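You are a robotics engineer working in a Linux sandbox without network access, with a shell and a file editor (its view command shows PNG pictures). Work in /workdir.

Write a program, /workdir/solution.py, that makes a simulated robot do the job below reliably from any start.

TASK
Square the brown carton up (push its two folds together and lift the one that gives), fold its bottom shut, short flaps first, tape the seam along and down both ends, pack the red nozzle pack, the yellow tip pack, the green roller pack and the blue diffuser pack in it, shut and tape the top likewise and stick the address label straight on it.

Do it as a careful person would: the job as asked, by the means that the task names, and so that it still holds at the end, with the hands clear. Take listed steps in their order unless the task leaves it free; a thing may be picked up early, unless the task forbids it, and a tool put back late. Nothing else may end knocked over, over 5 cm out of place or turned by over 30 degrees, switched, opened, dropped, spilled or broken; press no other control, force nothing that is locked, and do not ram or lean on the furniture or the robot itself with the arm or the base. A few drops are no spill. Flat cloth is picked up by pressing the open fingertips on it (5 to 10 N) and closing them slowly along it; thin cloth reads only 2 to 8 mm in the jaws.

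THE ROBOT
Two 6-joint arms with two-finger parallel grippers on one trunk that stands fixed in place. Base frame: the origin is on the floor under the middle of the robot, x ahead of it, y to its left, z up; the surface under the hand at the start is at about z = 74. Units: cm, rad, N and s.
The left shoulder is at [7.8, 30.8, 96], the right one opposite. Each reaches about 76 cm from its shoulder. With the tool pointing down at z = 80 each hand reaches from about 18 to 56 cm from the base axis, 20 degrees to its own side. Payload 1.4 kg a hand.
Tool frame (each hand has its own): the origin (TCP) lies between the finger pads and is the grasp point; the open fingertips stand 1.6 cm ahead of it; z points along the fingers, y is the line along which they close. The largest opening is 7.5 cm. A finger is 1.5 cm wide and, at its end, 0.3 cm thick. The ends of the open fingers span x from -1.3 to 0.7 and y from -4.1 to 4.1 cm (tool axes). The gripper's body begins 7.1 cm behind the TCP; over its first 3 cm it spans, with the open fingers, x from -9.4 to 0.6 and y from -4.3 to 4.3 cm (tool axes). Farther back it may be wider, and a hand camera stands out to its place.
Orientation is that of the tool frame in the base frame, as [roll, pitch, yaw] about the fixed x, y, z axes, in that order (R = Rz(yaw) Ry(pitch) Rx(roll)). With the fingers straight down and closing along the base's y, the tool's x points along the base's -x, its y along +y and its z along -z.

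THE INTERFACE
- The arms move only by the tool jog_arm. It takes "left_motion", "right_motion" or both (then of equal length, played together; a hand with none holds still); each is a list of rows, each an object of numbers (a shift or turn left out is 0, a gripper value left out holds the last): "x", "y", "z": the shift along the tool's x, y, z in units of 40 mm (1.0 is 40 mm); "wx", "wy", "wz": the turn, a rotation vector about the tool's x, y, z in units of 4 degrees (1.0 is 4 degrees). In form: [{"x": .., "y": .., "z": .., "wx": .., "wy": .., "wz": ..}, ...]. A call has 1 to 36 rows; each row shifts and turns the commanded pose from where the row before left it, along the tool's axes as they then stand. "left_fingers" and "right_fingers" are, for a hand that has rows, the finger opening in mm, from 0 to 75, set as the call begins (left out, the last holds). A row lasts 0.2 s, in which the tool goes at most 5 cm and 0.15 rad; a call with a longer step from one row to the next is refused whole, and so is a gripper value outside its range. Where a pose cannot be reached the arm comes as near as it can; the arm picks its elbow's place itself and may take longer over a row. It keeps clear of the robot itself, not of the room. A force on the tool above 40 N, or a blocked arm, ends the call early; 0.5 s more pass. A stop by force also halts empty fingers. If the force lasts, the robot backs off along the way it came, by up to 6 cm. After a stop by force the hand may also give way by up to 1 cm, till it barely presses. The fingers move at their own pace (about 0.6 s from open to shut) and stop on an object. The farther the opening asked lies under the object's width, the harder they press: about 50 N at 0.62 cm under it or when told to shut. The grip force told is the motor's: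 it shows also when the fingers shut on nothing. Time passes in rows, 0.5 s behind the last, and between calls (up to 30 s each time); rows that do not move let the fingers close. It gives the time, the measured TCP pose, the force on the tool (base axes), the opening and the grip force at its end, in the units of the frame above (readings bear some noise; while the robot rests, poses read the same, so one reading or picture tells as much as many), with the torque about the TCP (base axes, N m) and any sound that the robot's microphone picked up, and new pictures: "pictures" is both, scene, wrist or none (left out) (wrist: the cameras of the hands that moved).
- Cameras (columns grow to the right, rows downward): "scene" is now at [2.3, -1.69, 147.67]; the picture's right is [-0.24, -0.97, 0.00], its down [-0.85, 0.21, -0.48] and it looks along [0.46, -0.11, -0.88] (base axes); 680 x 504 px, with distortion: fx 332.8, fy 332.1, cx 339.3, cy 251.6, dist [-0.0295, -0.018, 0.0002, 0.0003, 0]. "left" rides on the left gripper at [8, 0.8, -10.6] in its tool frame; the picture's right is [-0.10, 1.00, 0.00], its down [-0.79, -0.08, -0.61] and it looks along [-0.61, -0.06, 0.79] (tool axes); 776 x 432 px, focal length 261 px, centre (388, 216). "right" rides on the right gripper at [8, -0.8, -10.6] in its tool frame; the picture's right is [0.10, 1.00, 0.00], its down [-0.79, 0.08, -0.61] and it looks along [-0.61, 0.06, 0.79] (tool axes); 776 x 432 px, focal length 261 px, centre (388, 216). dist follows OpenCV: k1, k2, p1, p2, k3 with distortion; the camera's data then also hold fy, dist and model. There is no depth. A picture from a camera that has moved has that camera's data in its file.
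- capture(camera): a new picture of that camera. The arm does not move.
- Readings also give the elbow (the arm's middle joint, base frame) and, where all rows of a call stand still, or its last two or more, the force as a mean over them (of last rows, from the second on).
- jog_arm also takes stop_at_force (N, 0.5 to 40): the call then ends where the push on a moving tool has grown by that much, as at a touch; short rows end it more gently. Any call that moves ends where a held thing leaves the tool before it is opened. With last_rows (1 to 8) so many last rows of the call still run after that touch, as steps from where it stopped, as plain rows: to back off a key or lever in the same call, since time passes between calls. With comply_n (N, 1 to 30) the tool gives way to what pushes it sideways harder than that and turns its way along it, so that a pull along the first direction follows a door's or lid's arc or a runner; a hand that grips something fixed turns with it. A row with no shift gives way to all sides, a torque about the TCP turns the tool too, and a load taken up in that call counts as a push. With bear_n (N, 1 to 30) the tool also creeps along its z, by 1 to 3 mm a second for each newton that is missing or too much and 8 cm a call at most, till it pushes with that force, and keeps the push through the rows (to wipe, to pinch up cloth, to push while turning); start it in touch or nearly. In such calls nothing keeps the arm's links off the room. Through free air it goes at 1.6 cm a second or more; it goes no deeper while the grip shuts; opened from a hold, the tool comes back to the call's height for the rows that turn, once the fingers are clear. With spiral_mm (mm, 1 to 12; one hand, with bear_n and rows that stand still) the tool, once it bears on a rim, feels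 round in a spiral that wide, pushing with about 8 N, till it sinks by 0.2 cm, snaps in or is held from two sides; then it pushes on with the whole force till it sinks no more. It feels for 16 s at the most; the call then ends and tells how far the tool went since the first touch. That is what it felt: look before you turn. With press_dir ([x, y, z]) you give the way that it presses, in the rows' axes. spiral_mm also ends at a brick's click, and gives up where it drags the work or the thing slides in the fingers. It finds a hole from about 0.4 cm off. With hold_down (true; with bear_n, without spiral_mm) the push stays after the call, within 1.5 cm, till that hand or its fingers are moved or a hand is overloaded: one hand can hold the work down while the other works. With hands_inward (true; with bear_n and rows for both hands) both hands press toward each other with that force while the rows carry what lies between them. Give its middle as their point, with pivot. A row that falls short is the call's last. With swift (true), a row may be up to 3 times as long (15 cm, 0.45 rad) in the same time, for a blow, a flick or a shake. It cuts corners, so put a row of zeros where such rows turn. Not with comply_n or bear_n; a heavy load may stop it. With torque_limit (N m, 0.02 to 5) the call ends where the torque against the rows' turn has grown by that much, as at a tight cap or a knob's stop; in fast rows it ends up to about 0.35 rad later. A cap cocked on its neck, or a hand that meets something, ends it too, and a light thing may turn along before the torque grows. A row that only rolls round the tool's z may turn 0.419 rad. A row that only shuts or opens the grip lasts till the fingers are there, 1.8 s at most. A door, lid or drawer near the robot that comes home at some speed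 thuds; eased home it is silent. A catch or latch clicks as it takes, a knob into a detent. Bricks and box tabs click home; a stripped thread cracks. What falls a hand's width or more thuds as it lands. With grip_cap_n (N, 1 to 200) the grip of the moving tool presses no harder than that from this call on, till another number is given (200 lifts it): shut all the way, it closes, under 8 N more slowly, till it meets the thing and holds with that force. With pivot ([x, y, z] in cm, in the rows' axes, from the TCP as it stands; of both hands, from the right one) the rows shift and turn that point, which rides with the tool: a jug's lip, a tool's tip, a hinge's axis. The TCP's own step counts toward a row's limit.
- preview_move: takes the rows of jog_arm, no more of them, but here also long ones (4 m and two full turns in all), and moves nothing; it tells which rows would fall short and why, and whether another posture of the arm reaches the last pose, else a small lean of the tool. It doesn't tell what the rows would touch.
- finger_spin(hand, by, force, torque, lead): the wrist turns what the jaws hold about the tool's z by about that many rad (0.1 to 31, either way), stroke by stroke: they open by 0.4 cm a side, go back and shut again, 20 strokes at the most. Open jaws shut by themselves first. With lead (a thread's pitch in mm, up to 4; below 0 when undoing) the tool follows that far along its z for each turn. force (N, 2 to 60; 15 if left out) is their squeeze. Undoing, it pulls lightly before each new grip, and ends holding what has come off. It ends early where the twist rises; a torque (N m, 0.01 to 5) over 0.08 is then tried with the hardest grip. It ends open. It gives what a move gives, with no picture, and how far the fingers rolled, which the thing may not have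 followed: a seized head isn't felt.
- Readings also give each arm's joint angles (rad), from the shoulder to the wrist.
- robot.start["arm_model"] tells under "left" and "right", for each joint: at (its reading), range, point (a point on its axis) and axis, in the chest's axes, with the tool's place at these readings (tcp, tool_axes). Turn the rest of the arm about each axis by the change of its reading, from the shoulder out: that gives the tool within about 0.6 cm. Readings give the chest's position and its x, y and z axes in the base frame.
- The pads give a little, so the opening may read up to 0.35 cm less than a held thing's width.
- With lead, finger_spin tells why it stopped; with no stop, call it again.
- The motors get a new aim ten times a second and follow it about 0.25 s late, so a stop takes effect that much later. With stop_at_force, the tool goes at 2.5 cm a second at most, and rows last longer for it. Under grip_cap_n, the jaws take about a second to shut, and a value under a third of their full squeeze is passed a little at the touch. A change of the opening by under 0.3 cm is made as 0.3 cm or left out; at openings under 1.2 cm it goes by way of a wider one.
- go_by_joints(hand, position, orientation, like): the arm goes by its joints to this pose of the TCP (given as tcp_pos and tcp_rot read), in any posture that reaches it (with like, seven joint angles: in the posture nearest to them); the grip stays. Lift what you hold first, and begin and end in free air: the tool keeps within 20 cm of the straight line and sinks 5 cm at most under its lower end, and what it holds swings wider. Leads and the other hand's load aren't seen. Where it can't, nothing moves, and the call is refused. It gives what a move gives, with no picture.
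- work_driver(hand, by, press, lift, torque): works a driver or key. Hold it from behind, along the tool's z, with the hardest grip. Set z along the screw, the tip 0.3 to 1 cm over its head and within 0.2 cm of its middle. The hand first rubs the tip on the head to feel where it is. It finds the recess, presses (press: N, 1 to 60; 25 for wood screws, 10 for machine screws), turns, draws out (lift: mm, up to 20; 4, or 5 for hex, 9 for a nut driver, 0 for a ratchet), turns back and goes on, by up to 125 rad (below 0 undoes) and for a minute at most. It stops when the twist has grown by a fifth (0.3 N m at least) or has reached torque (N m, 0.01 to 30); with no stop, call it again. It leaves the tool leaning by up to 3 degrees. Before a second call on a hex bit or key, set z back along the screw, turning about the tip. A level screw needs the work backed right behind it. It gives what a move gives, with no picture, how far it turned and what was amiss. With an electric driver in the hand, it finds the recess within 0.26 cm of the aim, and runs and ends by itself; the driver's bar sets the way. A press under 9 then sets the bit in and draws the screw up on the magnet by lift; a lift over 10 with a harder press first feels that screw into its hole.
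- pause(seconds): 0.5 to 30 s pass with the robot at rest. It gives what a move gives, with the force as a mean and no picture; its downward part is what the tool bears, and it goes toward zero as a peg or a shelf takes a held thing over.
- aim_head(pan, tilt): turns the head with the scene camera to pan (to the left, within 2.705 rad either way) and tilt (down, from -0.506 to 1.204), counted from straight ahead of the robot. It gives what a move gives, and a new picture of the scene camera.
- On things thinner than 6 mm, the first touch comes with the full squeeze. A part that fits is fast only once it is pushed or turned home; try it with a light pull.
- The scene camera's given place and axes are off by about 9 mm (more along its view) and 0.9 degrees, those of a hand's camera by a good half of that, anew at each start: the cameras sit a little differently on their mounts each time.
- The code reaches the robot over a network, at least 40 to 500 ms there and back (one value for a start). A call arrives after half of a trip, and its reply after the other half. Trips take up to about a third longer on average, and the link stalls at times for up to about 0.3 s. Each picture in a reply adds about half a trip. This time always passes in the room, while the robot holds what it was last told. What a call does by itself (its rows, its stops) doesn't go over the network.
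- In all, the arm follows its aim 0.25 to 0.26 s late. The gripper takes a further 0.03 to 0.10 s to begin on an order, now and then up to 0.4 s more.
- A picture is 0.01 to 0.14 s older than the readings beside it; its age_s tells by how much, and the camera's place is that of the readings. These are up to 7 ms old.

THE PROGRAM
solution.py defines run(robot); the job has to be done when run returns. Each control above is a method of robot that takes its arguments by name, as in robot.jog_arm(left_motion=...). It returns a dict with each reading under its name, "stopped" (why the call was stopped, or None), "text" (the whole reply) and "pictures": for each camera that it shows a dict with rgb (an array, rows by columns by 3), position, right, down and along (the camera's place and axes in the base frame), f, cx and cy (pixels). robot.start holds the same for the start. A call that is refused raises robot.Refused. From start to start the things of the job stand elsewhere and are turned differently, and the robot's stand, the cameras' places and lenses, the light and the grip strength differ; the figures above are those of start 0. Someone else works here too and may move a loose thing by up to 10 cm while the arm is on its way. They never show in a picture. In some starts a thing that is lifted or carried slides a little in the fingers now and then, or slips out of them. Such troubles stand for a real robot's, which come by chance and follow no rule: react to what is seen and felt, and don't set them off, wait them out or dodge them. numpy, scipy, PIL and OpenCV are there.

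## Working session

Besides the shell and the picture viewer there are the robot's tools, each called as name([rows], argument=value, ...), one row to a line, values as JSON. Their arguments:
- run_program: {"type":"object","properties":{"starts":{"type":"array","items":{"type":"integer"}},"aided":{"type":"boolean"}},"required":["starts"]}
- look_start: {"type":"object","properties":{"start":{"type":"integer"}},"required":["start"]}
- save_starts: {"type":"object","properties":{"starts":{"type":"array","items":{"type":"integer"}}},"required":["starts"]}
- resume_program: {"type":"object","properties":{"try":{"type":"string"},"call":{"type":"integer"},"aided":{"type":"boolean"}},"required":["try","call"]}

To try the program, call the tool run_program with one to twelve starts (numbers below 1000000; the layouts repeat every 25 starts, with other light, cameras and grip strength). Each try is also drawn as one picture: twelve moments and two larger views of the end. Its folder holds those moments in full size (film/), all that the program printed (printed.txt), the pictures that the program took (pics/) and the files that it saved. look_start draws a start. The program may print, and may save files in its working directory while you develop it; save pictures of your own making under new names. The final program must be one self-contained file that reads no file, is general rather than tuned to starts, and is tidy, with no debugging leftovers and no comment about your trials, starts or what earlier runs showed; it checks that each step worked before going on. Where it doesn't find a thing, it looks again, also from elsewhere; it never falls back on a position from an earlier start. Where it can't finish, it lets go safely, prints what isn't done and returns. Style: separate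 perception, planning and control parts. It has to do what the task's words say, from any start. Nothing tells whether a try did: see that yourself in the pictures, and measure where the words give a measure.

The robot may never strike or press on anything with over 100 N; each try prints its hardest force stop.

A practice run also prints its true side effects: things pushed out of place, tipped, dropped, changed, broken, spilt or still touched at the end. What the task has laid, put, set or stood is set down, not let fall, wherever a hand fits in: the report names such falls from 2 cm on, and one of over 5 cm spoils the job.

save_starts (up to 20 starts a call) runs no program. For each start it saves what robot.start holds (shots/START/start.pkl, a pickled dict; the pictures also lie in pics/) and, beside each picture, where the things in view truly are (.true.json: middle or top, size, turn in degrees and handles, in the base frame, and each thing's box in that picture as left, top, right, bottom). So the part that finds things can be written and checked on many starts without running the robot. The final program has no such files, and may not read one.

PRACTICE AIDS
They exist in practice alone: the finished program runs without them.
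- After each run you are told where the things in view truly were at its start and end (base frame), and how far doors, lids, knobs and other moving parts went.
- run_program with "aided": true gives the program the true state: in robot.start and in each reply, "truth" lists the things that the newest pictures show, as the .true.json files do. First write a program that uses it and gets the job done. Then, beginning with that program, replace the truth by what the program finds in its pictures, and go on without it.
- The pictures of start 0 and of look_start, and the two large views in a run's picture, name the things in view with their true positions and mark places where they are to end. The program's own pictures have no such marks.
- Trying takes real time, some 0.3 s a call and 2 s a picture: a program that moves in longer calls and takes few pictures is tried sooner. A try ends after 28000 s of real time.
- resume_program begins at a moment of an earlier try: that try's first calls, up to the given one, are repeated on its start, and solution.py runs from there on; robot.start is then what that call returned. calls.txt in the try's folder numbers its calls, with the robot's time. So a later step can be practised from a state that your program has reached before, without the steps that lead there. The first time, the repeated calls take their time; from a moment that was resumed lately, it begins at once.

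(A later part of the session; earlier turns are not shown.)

run_program(starts=[0,2,4,12,1,5,6,16], aided=true)

```text
start 0: the program ran to its end; ended at 1384 s after 545 calls; force stops 0; side effects: none; picture: runs/108_start0/film.png
truly, at the start (base frame, cm): brown carton middle [43.6, -23.1, 74.2], turned -72.0 degrees; red nozzle pack middle [43.4, -3.7, 75.5], turned 99.0 degrees; brown carton inside top [39.4, -24.6, 81.8], turned -72.0 degrees; yellow tip pack middle [39.0, 8.3, 75.4], turned -92.0 degrees; green roller pack middle [61.9, 4.9, 75.6], turned 133.0 degrees; blue diffuser pack middle [54.4, 15.4, 75.5], turned 33.0 degrees; address label middle [73.7, -6.7, 81.5], turned -87.0 degrees; brown carton left bottom flap middle [34.4, -22.5, 74.8], turned to 0.0 degrees (shut 90.0, open 0.0); brown carton front bottom flap middle [35.2, -25.9, 74.2], turned to 0.0 degrees (shut 90.0, open 0.0); brown carton left wall middle [42.5, -19.8, 74.8], turned to 2.0 degrees (shut 90.0, open 0.0); brown carton back bottom flap middle [39.9, -40.2, 75.1], turned to 0.0 degrees (shut 90.0, open 0.0); brown carton left top flap middle [50.6, -17.1, 74.8], turned to 0.0 degrees (shut 90.0, open 0.0); brown carton front top flap middle [52.0, -20.4, 74.2], turned to 0.0 degrees (shut 90.0, open 0.0); brown carton back wall middle [48.3, -37.4, 75.1], turned to 178.0 degrees (shut 90.0, open 0.0); brown carton back top flap middle [56.7, -34.6, 75.1], turned to 0.0 degrees (shut 90.0, open 0.0)
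truly, at the end (base frame, cm): brown carton middle [50.8, -18.9, 79.2], turned -76.0 degrees; blue diffuser pack middle [47.4, -19.9, 76.0], turned -76.0 degrees; address label middle [43.0, -20.8, 84.5], turned -164.0 degrees; brown carton right top flap middle [45.1, -28.2, 83.9], turned to 90.0 degrees (shut 90.0, open 0.0); brown carton back wall middle [36.0, -23.1, 79.2], turned to 91.8 degrees (shut 90.0, open 0.0); brown carton back top flap middle [39.7, -22.2, 84.3], turned to 90.0 degrees (shut 90.0, open 0.0); brown carton right wall middle [46.2, -31.8, 79.2], turned to 88.2 degrees (shut 90.0, open 0.0); brown carton front top flap middle [47.1, -19.8, 84.3], turned to 90.3 degrees (shut 90.0, open 0.0); brown carton left top flap middle [41.7, -13.8, 83.5], turned to 96.0 degrees (shut 90.0, open 0.0)
truly, parts that move: brown carton left bottom flap turns from 90 (shut) to 0 (open) degrees: 0 at the start, 0 to 160.4 on the way, 89.7 at the end; brown carton front bottom flap turns from 90 (shut) to 0 (open) degrees: 0 at the start, -1.5 to 90.5 on the way, 90 at the end; brown carton left wall turns from 90 (shut) to 0 (open) degrees: 2 at the start, 2 to 135 on the way, 88.2 at the end; brown carton back bottom flap turns from 90 (shut) to 0 (open) degrees: 0 at the start, -18 to 90.6 on the way, 90 at the end; brown carton left top flap turns from 90 (shut) to 0 (open) degrees: 0 at the start, 0 to 160.2 on the way, 96 at the end; brown carton front top flap turns from 90 (shut) to 0 (open) degrees: 0 at the start, -16.5 to 90.4 on the way, 90.3 at the end; brown carton back wall turns from 90 (shut) to 0 (open) degrees: 178 at the start, 45 to 178 on the way, 91.8 at the end; brown carton back top flap turns from 90 (shut) to 0 (open) degrees: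 0 at the start, -30.7 to 90.4 on the way, 90 at the end
DONE | 1383 s, 545 calls, 99 pics | ['the yellow pack has moved @ see_pack_below < take_pack', 'a flap does not fold @ fold_flap < fold_short_flaps']

start 2: the program ran to its end; ended at 905 s after 431 calls; force stops 0; side effects: none; picture: runs/108_start2/film.png
truly, at the start (base frame, cm): brown carton middle [45.6, -16.2, 74.2], turned -69.0 degrees; red nozzle pack middle [37.4, 7.6, 75.5], turned -107.0 degrees; brown carton inside top [41.5, -17.8, 81.8], turned -69.0 degrees; yellow tip pack middle [46.6, 3.6, 75.4], turned 39.0 degrees; green roller pack middle [45.5, 16.4, 75.6], turned -167.0 degrees; blue diffuser pack middle [56.9, 10.3, 75.5], turned -8.0 degrees; address label middle [67.9, 3.1, 81.5], turned -77.0 degrees; brown carton left bottom flap middle [36.4, -16.0, 74.8], turned to 0.0 degrees (shut 90.0, open 0.0); brown carton front bottom flap middle [37.4, -19.4, 74.2], turned to 0.0 degrees (shut 90.0, open 0.0); brown carton left wall middle [44.3, -12.9, 74.8], turned to 2.0 degrees (shut 90.0, open 0.0); brown carton back bottom flap middle [42.8, -33.4, 75.1], turned to 0.0 degrees (shut 90.0, open 0.0); brown carton back wall middle [51.1, -30.1, 75.1], turned to 178.0 degrees (shut 90.0, open 0.0); brown carton left top flap middle [52.3, -9.8, 74.8], turned to 0.0 degrees (shut 90.0, open 0.0); brown carton front top flap middle [53.9, -13.0, 74.2], turned to 0.0 degrees (shut 90.0, open 0.0); brown carton back top flap middle [59.4, -26.9, 75.1], turned to 0.0 degrees (shut 90.0, open 0.0)
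truly, at the end (base frame, cm): brown carton middle [40.2, -16.1, 86.6], turned -36.0 degrees; red nozzle pack middle [41.2, 37.2, 75.5], turned -86.0 degrees; brown carton inside top [44.7, -9.8, 91.1], turned -36.0 degrees; yellow tip pack middle [47.6, 28.2, 75.4], turned -45.0 degrees; green roller pack middle [50.9, 38.5, 75.6], turned 93.0 degrees; blue diffuser pack middle [35.1, 28.3, 75.5], turned -42.0 degrees; address label middle [67.9, 3.1, 81.5], turned -77.0 degrees; red tape gun middle [56.1, -56.1, 76.9], turned 21.0 degrees; brown carton front bottom flap middle [42.4, -12.9, 91.7], turned to 89.8 degrees (shut 90.0, open 0.0); brown carton front top flap middle [40.2, -16.0, 77.8], turned to 0.5 degrees (shut 90.0, open 0.0)
truly, parts that move: brown carton left bottom flap turns from 90 (shut) to 0 (open) degrees: 0 at the start, 0 to 159.9 on the way, 99.9 at the end; brown carton front bottom flap turns from 90 (shut) to 0 (open) degrees: 0 at the start, -1.7 to 90.6 on the way, 89.8 at the end; brown carton left wall turns from 90 (shut) to 0 (open) degrees: 2 at the start, 2 to 135 on the way, 90.4 at the end; brown carton back bottom flap turns from 90 (shut) to 0 (open) degrees: 0 at the start, -19.1 to 91 on the way, 90.9 at the end; brown carton back wall turns from 90 (shut) to 0 (open) degrees: 178 at the start, 45 to 178 on the way, 89.6 at the end; brown carton left top flap turns from 90 (shut) to 0 (open) degrees: 0 at the start, 0 to 0 on the way, -0 at the end; brown carton front top flap turns from 90 (shut) to 0 (open) degrees: 0 at the start, -4.6 to 3 on the way, 0.5 at the end; brown carton back top flap turns from 90 (shut) to 0 (open) degrees: 0 at the start, -2.3 to 6.6 on the way, 0.5 at the end
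FAILED taping its bottom: the tape does not cover the seam and the ends | 905 s, 431 calls, 76 pics | ['the long flaps do not go down @ hold_flaps < tape', 'a long flap has sprung back @ fold_long_flaps < tape', 'the tape does not cover the seam and the ends @ tape < attempt', 'the tape does not cover the seam and the ends @ tape < attempt']

start 4: the program ran to its end; ended at 897 s after 449 calls; force stops 0; side effects: none; picture: runs/108_start4/film.png
truly, at the start (base frame, cm): brown carton middle [41.4, -6.8, 74.2], turned -93.0 degrees; red nozzle pack middle [61.3, -0.6, 75.5], turned 33.0 degrees; brown carton inside top [36.9, -6.6, 81.8], turned -93.0 degrees; yellow tip pack middle [41.9, 13.9, 75.4], turned -52.0 degrees; green roller pack middle [30.9, 11.7, 75.6], turned 7.0 degrees; blue diffuser pack middle [47.0, 24.9, 75.5], turned -159.0 degrees; address label middle [59.0, 13.0, 81.5], turned -90.0 degrees; brown carton back bottom flap middle [31.8, -21.4, 75.1], turned to 0.0 degrees (shut 90.0, open 0.0); brown carton front bottom flap middle [32.5, -6.4, 74.2], turned to 0.0 degrees (shut 90.0, open 0.0); brown carton left bottom flap middle [33.1, -2.9, 74.8], turned to 0.0 degrees (shut 90.0, open 0.0); brown carton back wall middle [40.7, -21.8, 75.1], turned to 178.0 degrees (shut 90.0, open 0.0); brown carton left wall middle [41.6, -3.3, 74.8], turned to 2.0 degrees (shut 90.0, open 0.0); brown carton back top flap middle [49.6, -22.2, 75.1], turned to 0.0 degrees (shut 90.0, open 0.0); brown carton front top flap middle [50.3, -7.2, 74.2], turned to 0.0 degrees (shut 90.0, open 0.0); brown carton left top flap middle [50.0, -3.7, 74.8], turned to 0.0 degrees (shut 90.0, open 0.0); label feeder middle [61.6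, 13.0, 77.7], turned -90.0 degrees
truly, at the end (base frame, cm): brown carton middle [31.8, -4.5, 86.6], turned -84.0 degrees; red nozzle pack middle [30.6, 27.0, 75.5], turned 45.0 degrees; brown carton inside top [39.4, -3.7, 91.1], turned -84.0 degrees; yellow tip pack middle [50.6, 38.8, 75.4], turned -90.0 degrees; green roller pack middle [40.6, 38.7, 75.6], turned 0.0 degrees; blue diffuser pack middle [47.0, 24.9, 75.5], turned -159.0 degrees; address label middle [59.0, 13.3, 81.5], turned -92.0 degrees; red tape gun middle [44.6, -54.1, 76.9], turned 23.0 degrees; brown carton right wall middle [40.6, -15.2, 86.6], turned to 87.4 degrees (shut 90.0, open 0.0); brown carton right bottom flap middle [40.4, -11.4, 90.9], turned to 96.2 degrees (shut 90.0, open 0.0)
truly, parts that move: brown carton back bottom flap turns from 90 (shut) to 0 (open) degrees: 0 at the start, -18 to 90.4 on the way, 90 at the end; brown carton front bottom flap turns from 90 (shut) to 0 (open) degrees: 0 at the start, -2.6 to 90.6 on the way, 90.3 at the end; brown carton left bottom flap turns from 90 (shut) to 0 (open) degrees: 0 at the start, 0 to 166.5 on the way, 96 at the end; brown carton back wall turns from 90 (shut) to 0 (open) degrees: 178 at the start, 45 to 178 on the way, 92.6 at the end; brown carton left wall turns from 90 (shut) to 0 (open) degrees: 2 at the start, 2 to 135 on the way, 87.4 at the end; brown carton back top flap turns from 90 (shut) to 0 (open) degrees: 0 at the start, -2.9 to 4.6 on the way, 1 at the end; brown carton front top flap turns from 90 (shut) to 0 (open) degrees: 0 at the start, -1 to 6.1 on the way, 0.5 at the end; brown carton left top flap turns from 90 (shut) to 0 (open) degrees: 0 at the start, 0 to 0.1 on the way, 0.1 at the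 end
FAILED laying it over: the box has not rolled | 897 s, 442 calls, 108 pics | ['a fingertip does not get down to the table @ open_out < square_up', 'a fingertip does not get down to the table @ open_out < square_up', 'a fingertip does not get down to the table @ open_out < square_up', 'a fingertip does not get down to the table @ open_out < square_up', 'a fingertip does not get down to the table @ open_out < square_up', 'the tape does not cover the seam and the ends @ tape < attempt', 'the box has not rolled @ roll_box < roll_squeezed', 'the box has not rolled @ roll_box < roll_squeezed', 'the box has not rolled @ roll_box < roll_squeezed', 'the box has not rolled @ roll_box < roll_squeezed']

start 12: the program ran to its end; ended at 1307 s after 531 calls; force stops 0; side effects: none; picture: runs/108_start12/film.png
truly, at the start (base frame, cm): brown carton middle [51.0, -14.9, 74.2], turned -57.0 degrees; red nozzle pack middle [40.6, 9.5, 75.5], turned -18.0 degrees; brown carton inside top [47.2, -17.3, 81.8], turned -57.0 degrees; yellow tip pack middle [44.2, 27.4, 75.4], turned 108.0 degrees; green roller pack middle [53.9, 24.8, 75.6], turned 6.0 degrees; blue diffuser pack middle [53.6, 9.7, 75.5], turned 81.0 degrees; address label middle [74.3, 3.9, 81.5], turned -77.0 degrees; brown carton left bottom flap middle [42.0, -16.5, 74.8], turned to 0.0 degrees (shut 90.0, open 0.0); brown carton front bottom flap middle [43.5, -19.7, 74.2], turned to 0.0 degrees (shut 90.0, open 0.0); brown carton left wall middle [49.1, -12.0, 74.8], turned to 2.0 degrees (shut 90.0, open 0.0); brown carton left top flap middle [56.3, -7.4, 74.8], turned to 0.0 degrees (shut 90.0, open 0.0); brown carton front top flap middle [58.5, -10.1, 74.2], turned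 to 0.0 degrees (shut 90.0, open 0.0); brown carton back bottom flap middle [51.6, -32.3, 75.1], turned to 0.0 degrees (shut 90.0, open 0.0); brown carton back wall middle [59.1, -27.6, 75.1], turned to 178.0 degrees (shut 90.0, open 0.0); brown carton back top flap middle [66.6, -22.8, 75.1], turned to 0.0 degrees (shut 90.0, open 0.0)
truly, at the end (base frame, cm): brown carton middle [52.1, -17.9, 79.2], turned -91.0 degrees; blue diffuser pack middle [48.8, -17.1, 76.0], turned 94.0 degrees; address label middle [44.6, -19.2, 84.5], turned 179.0 degrees; brown carton right wall middle [44.3, -29.2, 79.2], turned to 88.3 degrees (shut 90.0, open 0.0); brown carton right top flap middle [44.2, -25.4, 83.9], turned to 90.0 degrees (shut 90.0, open 0.0); brown carton back top flap middle [40.6, -18.2, 84.3], turned to 90.1 degrees (shut 90.0, open 0.0); brown carton back wall middle [36.8, -18.1, 79.2], turned to 91.7 degrees (shut 90.0, open 0.0); brown carton front top flap middle [48.3, -17.8, 84.3], turned to 90.3 degrees (shut 90.0, open 0.0)
truly, parts that move: brown carton left bottom flap turns from 90 (shut) to 0 (open) degrees: 0 at the start, 0 to 159.7 on the way, 89.7 at the end; brown carton front bottom flap turns from 90 (shut) to 0 (open) degrees: 0 at the start, 0 to 90.3 on the way, 90 at the end; brown carton left wall turns from 90 (shut) to 0 (open) degrees: 2 at the start, 2 to 135 on the way, 88.3 at the end; brown carton left top flap turns from 90 (shut) to 0 (open) degrees: 0 at the start, -1.5 to 157.6 on the way, 92.5 at the end; brown carton front top flap turns from 90 (shut) to 0 (open) degrees: 0 at the start, -13 to 90.4 on the way, 90.3 at the end; brown carton back bottom flap turns from 90 (shut) to 0 (open) degrees: 0 at the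 start, -11 to 90.5 on the way, 90 at the end; brown carton back wall turns from 90 (shut) to 0 (open) degrees: 178 at the start, 45 to 178 on the way, 91.7 at the end; brown carton back top flap turns from 90 (shut) to 0 (open) degrees: 0 at the start, -26.9 to 90.3 on the way, 90.1 at the end
DONE | 1306 s, 531 calls, 101 pics | ['the red pack has moved @ see_pack_below < take_pack', 'the carton has moved @ approach < tuck_short_flaps']

start 1: the program ran to its end; ended at 1064 s after 470 calls; force stops 0; side effects: none; picture: runs/108_start1/film.png
truly, at the start (base frame, cm): brown carton middle [51.5, -12.5, 74.2], turned -90.0 degrees; red nozzle pack middle [38.6, 6.5, 75.5], turned 79.0 degrees; brown carton inside top [47.0, -12.5, 81.8], turned -90.0 degrees; yellow tip pack middle [55.0, 19.5, 75.4], turned 113.0 degrees; green roller pack middle [53.9, 2.6, 75.6], turned 44.0 degrees; blue diffuser pack middle [39.2, 27.7, 75.5], turned 110.0 degrees; address label middle [69.0, 13.0, 81.5], turned -90.0 degrees; brown carton left bottom flap middle [43.0, -9.0, 74.8], turned to 0.0 degrees (shut 90.0, open 0.0); brown carton front bottom flap middle [42.6, -12.5, 74.2], turned to 0.0 degrees (shut 90.0, open 0.0); brown carton back bottom flap middle [42.6, -27.5, 75.1], turned to 0.0 degrees (shut 90.0, open 0.0); brown carton left wall middle [51.5, -9.0, 74.8], turned to 2.0 degrees (shut 90.0, open 0.0); brown carton back wall middle [51.5, -27.5, 75.1], turned to 178.0 degrees (shut 90.0, open 0.0); brown carton left top flap middle [60.0, -9.0, 74.8], turned to 0.0 degrees (shut 90.0, open 0.0); brown carton front top flap middle [60.4, -12.5, 74.2], turned to 0.0 degrees (shut 90.0, open 0.0); brown carton back top flap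 middle [60.4, -27.5, 75.1], turned to 0.0 degrees (shut 90.0, open 0.0); label feeder middle [71.6, 13.0, 77.7], turned -90.0 degrees
truly, at the end (base frame, cm): brown carton middle [51.4, 3.7, 79.2], turned -29.0 degrees; yellow tip pack middle [55.2, -3.3, 76.1], turned 158.0 degrees; blue diffuser pack middle [49.3, 0.5, 76.0], turned 149.0 degrees; address label middle [69.0, 13.0, 81.5], turned -90.0 degrees; red tape gun middle [55.8, -56.2, 76.9], turned 32.0 degrees
truly, parts that move: brown carton left bottom flap turns from 90 (shut) to 0 (open) degrees: 0 at the start, 0 to 159.1 on the way, 89.7 at the end; brown carton front bottom flap turns from 90 (shut) to 0 (open) degrees: 0 at the start, -1.4 to 90.4 on the way, 90 at the end; brown carton back bottom flap turns from 90 (shut) to 0 (open) degrees: 0 at the start, -16.3 to 90.5 on the way, 90 at the end; brown carton left wall turns from 90 (shut) to 0 (open) degrees: 2 at the start, 2 to 135 on the way, 91.2 at the end; brown carton back wall turns from 90 (shut) to 0 (open) degrees: 178 at the start, 45 to 178 on the way, 88.8 at the end; brown carton left top flap turns from 90 (shut) to 0 (open) degrees: 0 at the start, -1.5 to 160.2 on the way, 96 at the end; brown carton front top flap turns from 90 (shut) to 0 (open) degrees: 0 at the start, -16.4 to 73.9 on the way, 41.8 at the end; brown carton back top flap turns from 90 (shut) to 0 (open) degrees: 0 at the start, -31 to 90.3 on the way, 52.4 at the end
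FAILED folding its top shut: a long flap has sprung back | 1064 s, 470 calls, 97 pics | ['the blue pack has moved @ see_pack_below < take_pack', 'the carton has moved @ approach < tuck_short_flaps', 'the carton has moved @ approach < squeeze_along', 'the carton has moved @ approach < squeeze_along', 'the box does not come to its place @ shift_box < fold_long_flaps', 'a long flap has sprung back @ fold_long_flaps < attempt']

start 5: the program ran to its end; ended at 1123 s after 502 calls; force stops 0; side effects: none; picture: runs/108_start5/film.png
truly, at the start (base frame, cm): brown carton middle [43.0, -13.4, 74.2], turned -96.0 degrees; red nozzle pack middle [39.0, 21.1, 75.5], turned -96.0 degrees; brown carton inside top [38.5, -13.0, 81.8], turned -96.0 degrees; yellow tip pack middle [34.0, 10.4, 75.4], turned -117.0 degrees; green roller pack middle [51.1, 8.7, 75.6], turned 92.0 degrees; blue diffuser pack middle [47.7, 25.8, 75.5], turned -115.0 degrees; address label middle [67.2, 13.6, 81.5], turned -99.0 degrees; brown carton left bottom flap middle [34.9, -9.1, 74.8], turned to 0.0 degrees (shut 90.0, open 0.0); brown carton front bottom flap middle [34.1, -12.5, 74.2], turned to 0.0 degrees (shut 90.0, open 0.0); brown carton left wall middle [43.3, -9.9, 74.8], turned to 2.0 degrees (shut 90.0, open 0.0); brown carton back bottom flap middle [32.7, -27.5, 75.1], turned to 0.0 degrees (shut 90.0, open 0.0); brown carton back wall middle [41.5, -28.3, 75.1], turned to 178.0 degrees (shut 90.0, open 0.0); brown carton left top flap middle [51.8, -10.7, 74.8], turned to 0.0 degrees (shut 90.0, open 0.0); brown carton front top flap middle [51.8, -14.3, 74.2], turned to 0.0 degrees (shut 90.0, open 0.0); brown carton back top flap middle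 [50.4, -29.2, 75.1], turned to 0.0 degrees (shut 90.0, open 0.0); red tape gun middle [56.8, -42.5, 76.9], turned 15.0 degrees
truly, at the end (base frame, cm): brown carton middle [46.1, -2.4, 79.2], turned -25.0 degrees; blue diffuser pack middle [44.2, -5.3, 76.0], turned -25.0 degrees; address label middle [67.2, 13.6, 81.5], turned -99.0 degrees; brown carton back wall middle [39.9, -16.5, 79.2], turned to 91.7 degrees (shut 90.0, open 0.0); red tape gun middle [54.0, -34.3, 76.9], turned 60.0 degrees
truly, parts that move: brown carton left bottom flap turns from 90 (shut) to 0 (open) degrees: 0 at the start, 0 to 160.4 on the way, 89.7 at the end; brown carton front bottom flap turns from 90 (shut) to 0 (open) degrees: 0 at the start, -2.9 to 90.5 on the way, 90 at the end; brown carton left wall turns from 90 (shut) to 0 (open) degrees: 2 at the start, 2 to 135 on the way, 88.3 at the end; brown carton back bottom flap turns from 90 (shut) to 0 (open) degrees: 0 at the start, -19.5 to 90.8 on the way, 90 at the end; brown carton back wall turns from 90 (shut) to 0 (open) degrees: 178 at the start, 45 to 178 on the way, 91.7 at the end; brown carton left top flap turns from 90 (shut) to 0 (open) degrees: 0 at the start, -1.1 to 160.9 on the way, 95.7 at the end; brown carton front top flap turns from 90 (shut) to 0 (open) degrees: 0 at the start, -13.9 to 90.5 on the way, 90.5 at the end; brown carton back top flap turns from 90 (shut) to 0 (open) degrees: 0 at the start, -26.8 to 90.4 on the way, 90.2 at the end
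FAILED putting the tape gun back: the gun cannot be put back | 1123 s, 502 calls, 94 pics | ['the red pack has moved @ see_pack_below < take_pack', 'the carton has moved @ approach < spread_long_flaps', 'the gun cannot be put back @ return_gun < attempt', 'the gun cannot be put back @ return_gun < attempt', 'the gun cannot be put back @ return_gun < attempt', 'the gun cannot be put back @ return_gun < attempt']

start 6: the program ran to its end; ended at 1974 s after 907 calls; force stops 0; side effects: none; picture: runs/108_start6/film.png
truly, at the start (base frame, cm): brown carton middle [44.1, -27.9, 74.2], turned -75.0 degrees; red nozzle pack middle [40.5, -5.5, 75.5], turned -46.0 degrees; brown carton inside top [39.8, -29.1, 81.8], turned -75.0 degrees; yellow tip pack middle [48.8, 20.5, 75.4], turned -120.0 degrees; green roller pack middle [51.9, -3.3, 75.6], turned -78.0 degrees; blue diffuser pack middle [58.0, 7.0, 75.5], turned -93.0 degrees; address label middle [70.0, 1.4, 81.5], turned -124.0 degrees; brown carton left bottom flap middle [35.0, -26.7, 74.8], turned to 0.0 degrees (shut 90.0, open 0.0); brown carton left wall middle [43.2, -24.5, 74.8], turned to 2.0 degrees (shut 90.0, open 0.0); brown carton front bottom flap middle [35.5, -30.2, 74.2], turned to 0.0 degrees (shut 90.0, open 0.0); brown carton left top flap middle [51.4, -22.3, 74.8], turned to 0.0 degrees (shut 90.0, open 0.0); brown carton front top flap middle [52.7, -25.6, 74.2], turned to 0.0 degrees (shut 90.0, open 0.0); brown carton back bottom flap middle [39.4, -44.7, 75.1], turned to 0.0 degrees (shut 90.0, open 0.0); brown carton back wall middle [47.9, -42.4, 75.1], turned to 178.0 degrees (shut 90.0, open 0.0); brown carton back top flap middle [56.5, -40.1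, 75.1], turned to 0.0 degrees (shut 90.0, open 0.0)
truly, at the end (base frame, cm): blue diffuser pack middle [49.0, 1.2, 76.0], turned -26.0 degrees; address label middle [46.9, -3.0, 85.0], turned -120.0 degrees
truly, parts that move: brown carton left bottom flap turns from 90 (shut) to 0 (open) degrees: 0 at the start, 0 to 162.6 on the way, 89.7 at the end; brown carton left wall turns from 90 (shut) to 0 (open) degrees: 2 at the start, 2 to 135 on the way, 88.3 at the end; brown carton front bottom flap turns from 90 (shut) to 0 (open) degrees: 0 at the start, 0 to 90.4 on the way, 90 at the end; brown carton left top flap turns from 90 (shut) to 0 (open) degrees: 0 at the start, -1.5 to 161.7 on the way, 95.1 at the end; brown carton front top flap turns from 90 (shut) to 0 (open) degrees: 0 at the start, -14.8 to 90.3 on the way, 89.2 at the end; brown carton back bottom flap turns from 90 (shut) to 0 (open) degrees: 0 at the start, -13 to 90.5 on the way, 90 at the end; brown carton back wall turns from 90 (shut) to 0 (open) degrees: 178 at the start, 45 to 178 on the way, 91.7 at the end; brown carton back top flap turns from 90 (shut) to 0 (open) degrees: 0 at the start, -21.7 to 90.3 on the way, 90.3 at the end
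DONE | 1973 s, 907 calls, 164 pics | ['a move was stopped: stopped in row 1 (left hand): the held thing left the tool; the commanded pose is now the measured one @ send < <genexpr>', 'the green pack has moved @ see_pack_below < take_pack', 'the tape does not cover the seam and the ends @ tape < attempt', 'the tape does not cover the seam and the ends @ tape < attempt', 'the tape does not cover the seam and the ends @ tape < attempt', 'the carton has moved @ approach < spread_long_flaps', 'the tape does not stick to the far end @ tape_first_end < tape', 'a long flap has sprung back @ fold_long_flaps < tape', 'the tape gun has moved @ reach_for_gun < tow_gun']

start 16: the program ran to its end; ended at 1124 s after 521 calls; force stops 0; side effects: none; picture: runs/108_start16/film.png
truly, at the start (base frame, cm): brown carton middle [48.9, -17.7, 74.2], turned -69.0 degrees; red nozzle pack middle [50.1, 3.7, 75.5], turned 108.0 degrees; brown carton inside top [44.7, -19.3, 81.8], turned -69.0 degrees; yellow tip pack middle [44.4, 15.4, 75.4], turned -96.0 degrees; green roller pack middle [68.2, 2.2, 75.6], turned -80.0 degrees; blue diffuser pack middle [55.7, 16.4, 75.5], turned 139.0 degrees; address label middle [67.0, 20.6, 81.5], turned -104.0 degrees; brown carton left bottom flap middle [39.7, -17.4, 74.8], turned to 0.0 degrees (shut 90.0, open 0.0); brown carton front bottom flap middle [40.6, -20.9, 74.2], turned to 0.0 degrees (shut 90.0, open 0.0); brown carton left wall middle [47.6, -14.4, 74.8], turned to 2.0 degrees (shut 90.0, open 0.0); brown carton left top flap middle [55.6, -11.4, 74.8], turned to 0.0 degrees (shut 90.0, open 0.0); brown carton back bottom flap middle [45.8, -34.9, 75.1], turned to 0.0 degrees (shut 90.0, open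 0.0); brown carton front top flap middle [57.2, -14.6, 74.2], turned to 0.0 degrees (shut 90.0, open 0.0); label feeder middle [69.5, 20.0, 77.7], turned -104.0 degrees; brown carton back wall middle [54.2, -31.8, 75.1], turned to 178.0 degrees (shut 90.0, open 0.0); brown carton back top flap middle [62.5, -28.6, 75.1], turned to 0.0 degrees (shut 90.0, open 0.0)
truly, at the end (base frame, cm): brown carton middle [45.0, -10.8, 86.6], turned -34.0 degrees; red nozzle pack middle [53.5, 38.5, 75.5], turned 91.0 degrees; brown carton inside top [49.3, -4.4, 91.1], turned -34.0 degrees; yellow tip pack middle [43.5, 38.5, 75.4], turned -89.0 degrees; green roller pack middle [55.5, 27.0, 75.6], turned -44.0 degrees; blue diffuser pack middle [44.8, 27.4, 75.5], turned -178.0 degrees; address label middle [67.0, 20.6, 81.5], turned -104.0 degrees; red tape gun middle [51.9, -53.3, 76.9], turned 46.0 degrees
truly, parts that move: brown carton left bottom flap turns from 90 (shut) to 0 (open) degrees: 0 at the start, 0 to 162.4 on the way, 92.9 at the end; brown carton front bottom flap turns from 90 (shut) to 0 (open) degrees: 0 at the start, -1.4 to 90.4 on the way, 90.3 at the end; brown carton left wall turns from 90 (shut) to 0 (open) degrees: 2 at the start, 2 to 135 on the way, 87.4 at the end; brown carton left top flap turns from 90 (shut) to 0 (open) degrees: 0 at the start, 0 to 0 on the way, 0 at the end; brown carton back bottom flap turns from 90 (shut) to 0 (open) degrees: 0 at the start, -11.3 to 90.6 on the way, 90.6 at the end; brown carton front top flap turns from 90 (shut) to 0 (open) degrees: 0 at the start, -0.8 to 1.7 on the way, 0.9 at the end; brown carton back wall turns from 90 (shut) to 0 (open) degrees: 178 at the start, 45 to 178 on the way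, 92.6 at the end; brown carton back top flap turns from 90 (shut) to 0 (open) degrees: 0 at the start, -1.2 to 3.6 on the way, 0.1 at the end
FAILED taping its bottom: the tape does not cover the seam and the ends | 1124 s, 521 calls, 92 pics | ['the tape does not cover the seam and the ends @ tape < attempt', 'the tape does not cover the seam and the ends @ tape < attempt', 'the tape does not cover the seam and the ends @ tape < attempt', 'the tape does not cover the seam and the ends @ tape < attempt']
```

```bash
cd /workdir && for s in 0 2 4 12 1 5 6 16; do echo "== $s"; grep "TROUBLE\|taped_share" runs/108_start$s/trace.txt | cut -c1-170; done
```

```text
== 0
    taped_share  (np.float64(1.0), np.float64(6.5))
TROUBLE the yellow pack has moved @ see_pack_below < take_pack
TROUBLE a flap does not fold @ fold_flap < fold_short_flaps
    taped_share  (np.float64(1.0), np.float64(7.0))
== 2
TROUBLE the long flaps do not go down @ hold_flaps < tape
TROUBLE a long flap has sprung back @ fold_long_flaps < tape
    taped_share  (np.float64(1.0), np.float64(0.0))
TROUBLE the tape does not cover the seam and the ends @ tape < attempt
    taped_share  (np.float64(1.0), np.float64(0.0))
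TROUBLE the tape does not cover the seam and the ends @ tape < attempt
== 4
TROUBLE a fingertip does not get down to the table @ open_out < square_up
TROUBLE a fingertip does not get down to the table @ open_out < square_up
TROUBLE a fingertip does not get down to the table @ open_out < square_up
TROUBLE a fingertip does not get down to the table @ open_out < square_up
TROUBLE a fingertip does not get down to the table @ open_out < square_up
    taped_share  (np.float64(1.0), np.float64(2.0))
TROUBLE the tape does not cover the seam and the ends @ tape < attempt
    taped_share  (np.float64(1.0), np.float64(6.0))
TROUBLE the box has not rolled @ roll_box < roll_squeezed
TROUBLE the box has not rolled @ roll_box < roll_squeezed
TROUBLE the box has not rolled @ roll_box < roll_squeezed
TROUBLE the box has not rolled @ roll_box < roll_squeezed
== 12
TROUBLE the red pack has moved @ see_pack_below < take_pack
    taped_share  (np.float64(1.0), np.float64(6.5))
TROUBLE the carton has moved @ approach < tuck_short_flaps
    taped_share  (np.float64(1.0), np.float64(7.0))
== 1
    taped_share  (np.float64(1.0), np.float64(6.5))
TROUBLE the blue pack has moved @ see_pack_below < take_pack
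TROUBLE the carton has moved @ approach < tuck_short_flaps
TROUBLE the carton has moved @ approach < squeeze_along
TROUBLE the carton has moved @ approach < squeeze_along
TROUBLE the box does not come to its place @ shift_box < fold_long_flaps
TROUBLE a long flap has sprung back @ fold_long_flaps < attempt
== 5
TROUBLE the red pack has moved @ see_pack_below < take_pack
    taped_share  (np.float64(1.0), np.float64(6.5))
TROUBLE the carton has moved @ approach < spread_long_flaps
    taped_share  (np.float64(1.0), np.float64(7.0))
TROUBLE the gun cannot be put back @ return_gun < attempt
TROUBLE the gun cannot be put back @ return_gun < attempt
TROUBLE the gun cannot be put back @ return_gun < attempt
TROUBLE the gun cannot be put back @ return_gun < attempt
== 6
TROUBLE a move was stopped: stopped in row 1 (left hand): the held thing left the tool; the commanded pose is now the measured one @ send < <genexpr>
TROUBLE the green pack has moved @ see_pack_below < take_pack
    taped_share  (np.float64(1.0), np.float64(2.5))
TROUBLE the tape does not cover the seam and the ends @ tape < attempt
    taped_share  (np.float64(1.0), np.float64(2.5))
TROUBLE the tape does not cover the seam and the ends @ tape < attempt
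    taped_share  (np.float64(1.0), np.float64(2.5))
TROUBLE the tape does not cover the seam and the ends @ tape < attempt
    taped_share  (np.float64(1.0), np.float64(5.0))
TROUBLE the carton has moved @ approach < spread_long_flaps
TROUBLE the tape does not stick to the far end @ tape_first_end < tape
TROUBLE a long flap has sprung back @ fold_long_flaps < tape
    taped_share  (np.float64(1.0), np.float64(6.0))
TROUBLE the tape gun has moved @ reach_for_gun < tow_gun
== 16
    taped_share  (np.float64(1.0), np.float64(1.5))
TROUBLE the tape does not cover the seam and the ends @ tape < attempt
    taped_share  (np.float64(1.0), np.float64(1.5))
TROUBLE the tape does not cover the seam and the ends @ tape < attempt
    taped_share  (np.float64(1.0), np.float64(1.5))
TROUBLE the tape does not cover the seam and the ends @ tape < attempt
    taped_share  (np.float64(1.0), np.float64(1.5))
TROUBLE the tape does not cover the seam and the ends @ tape < attempt
```

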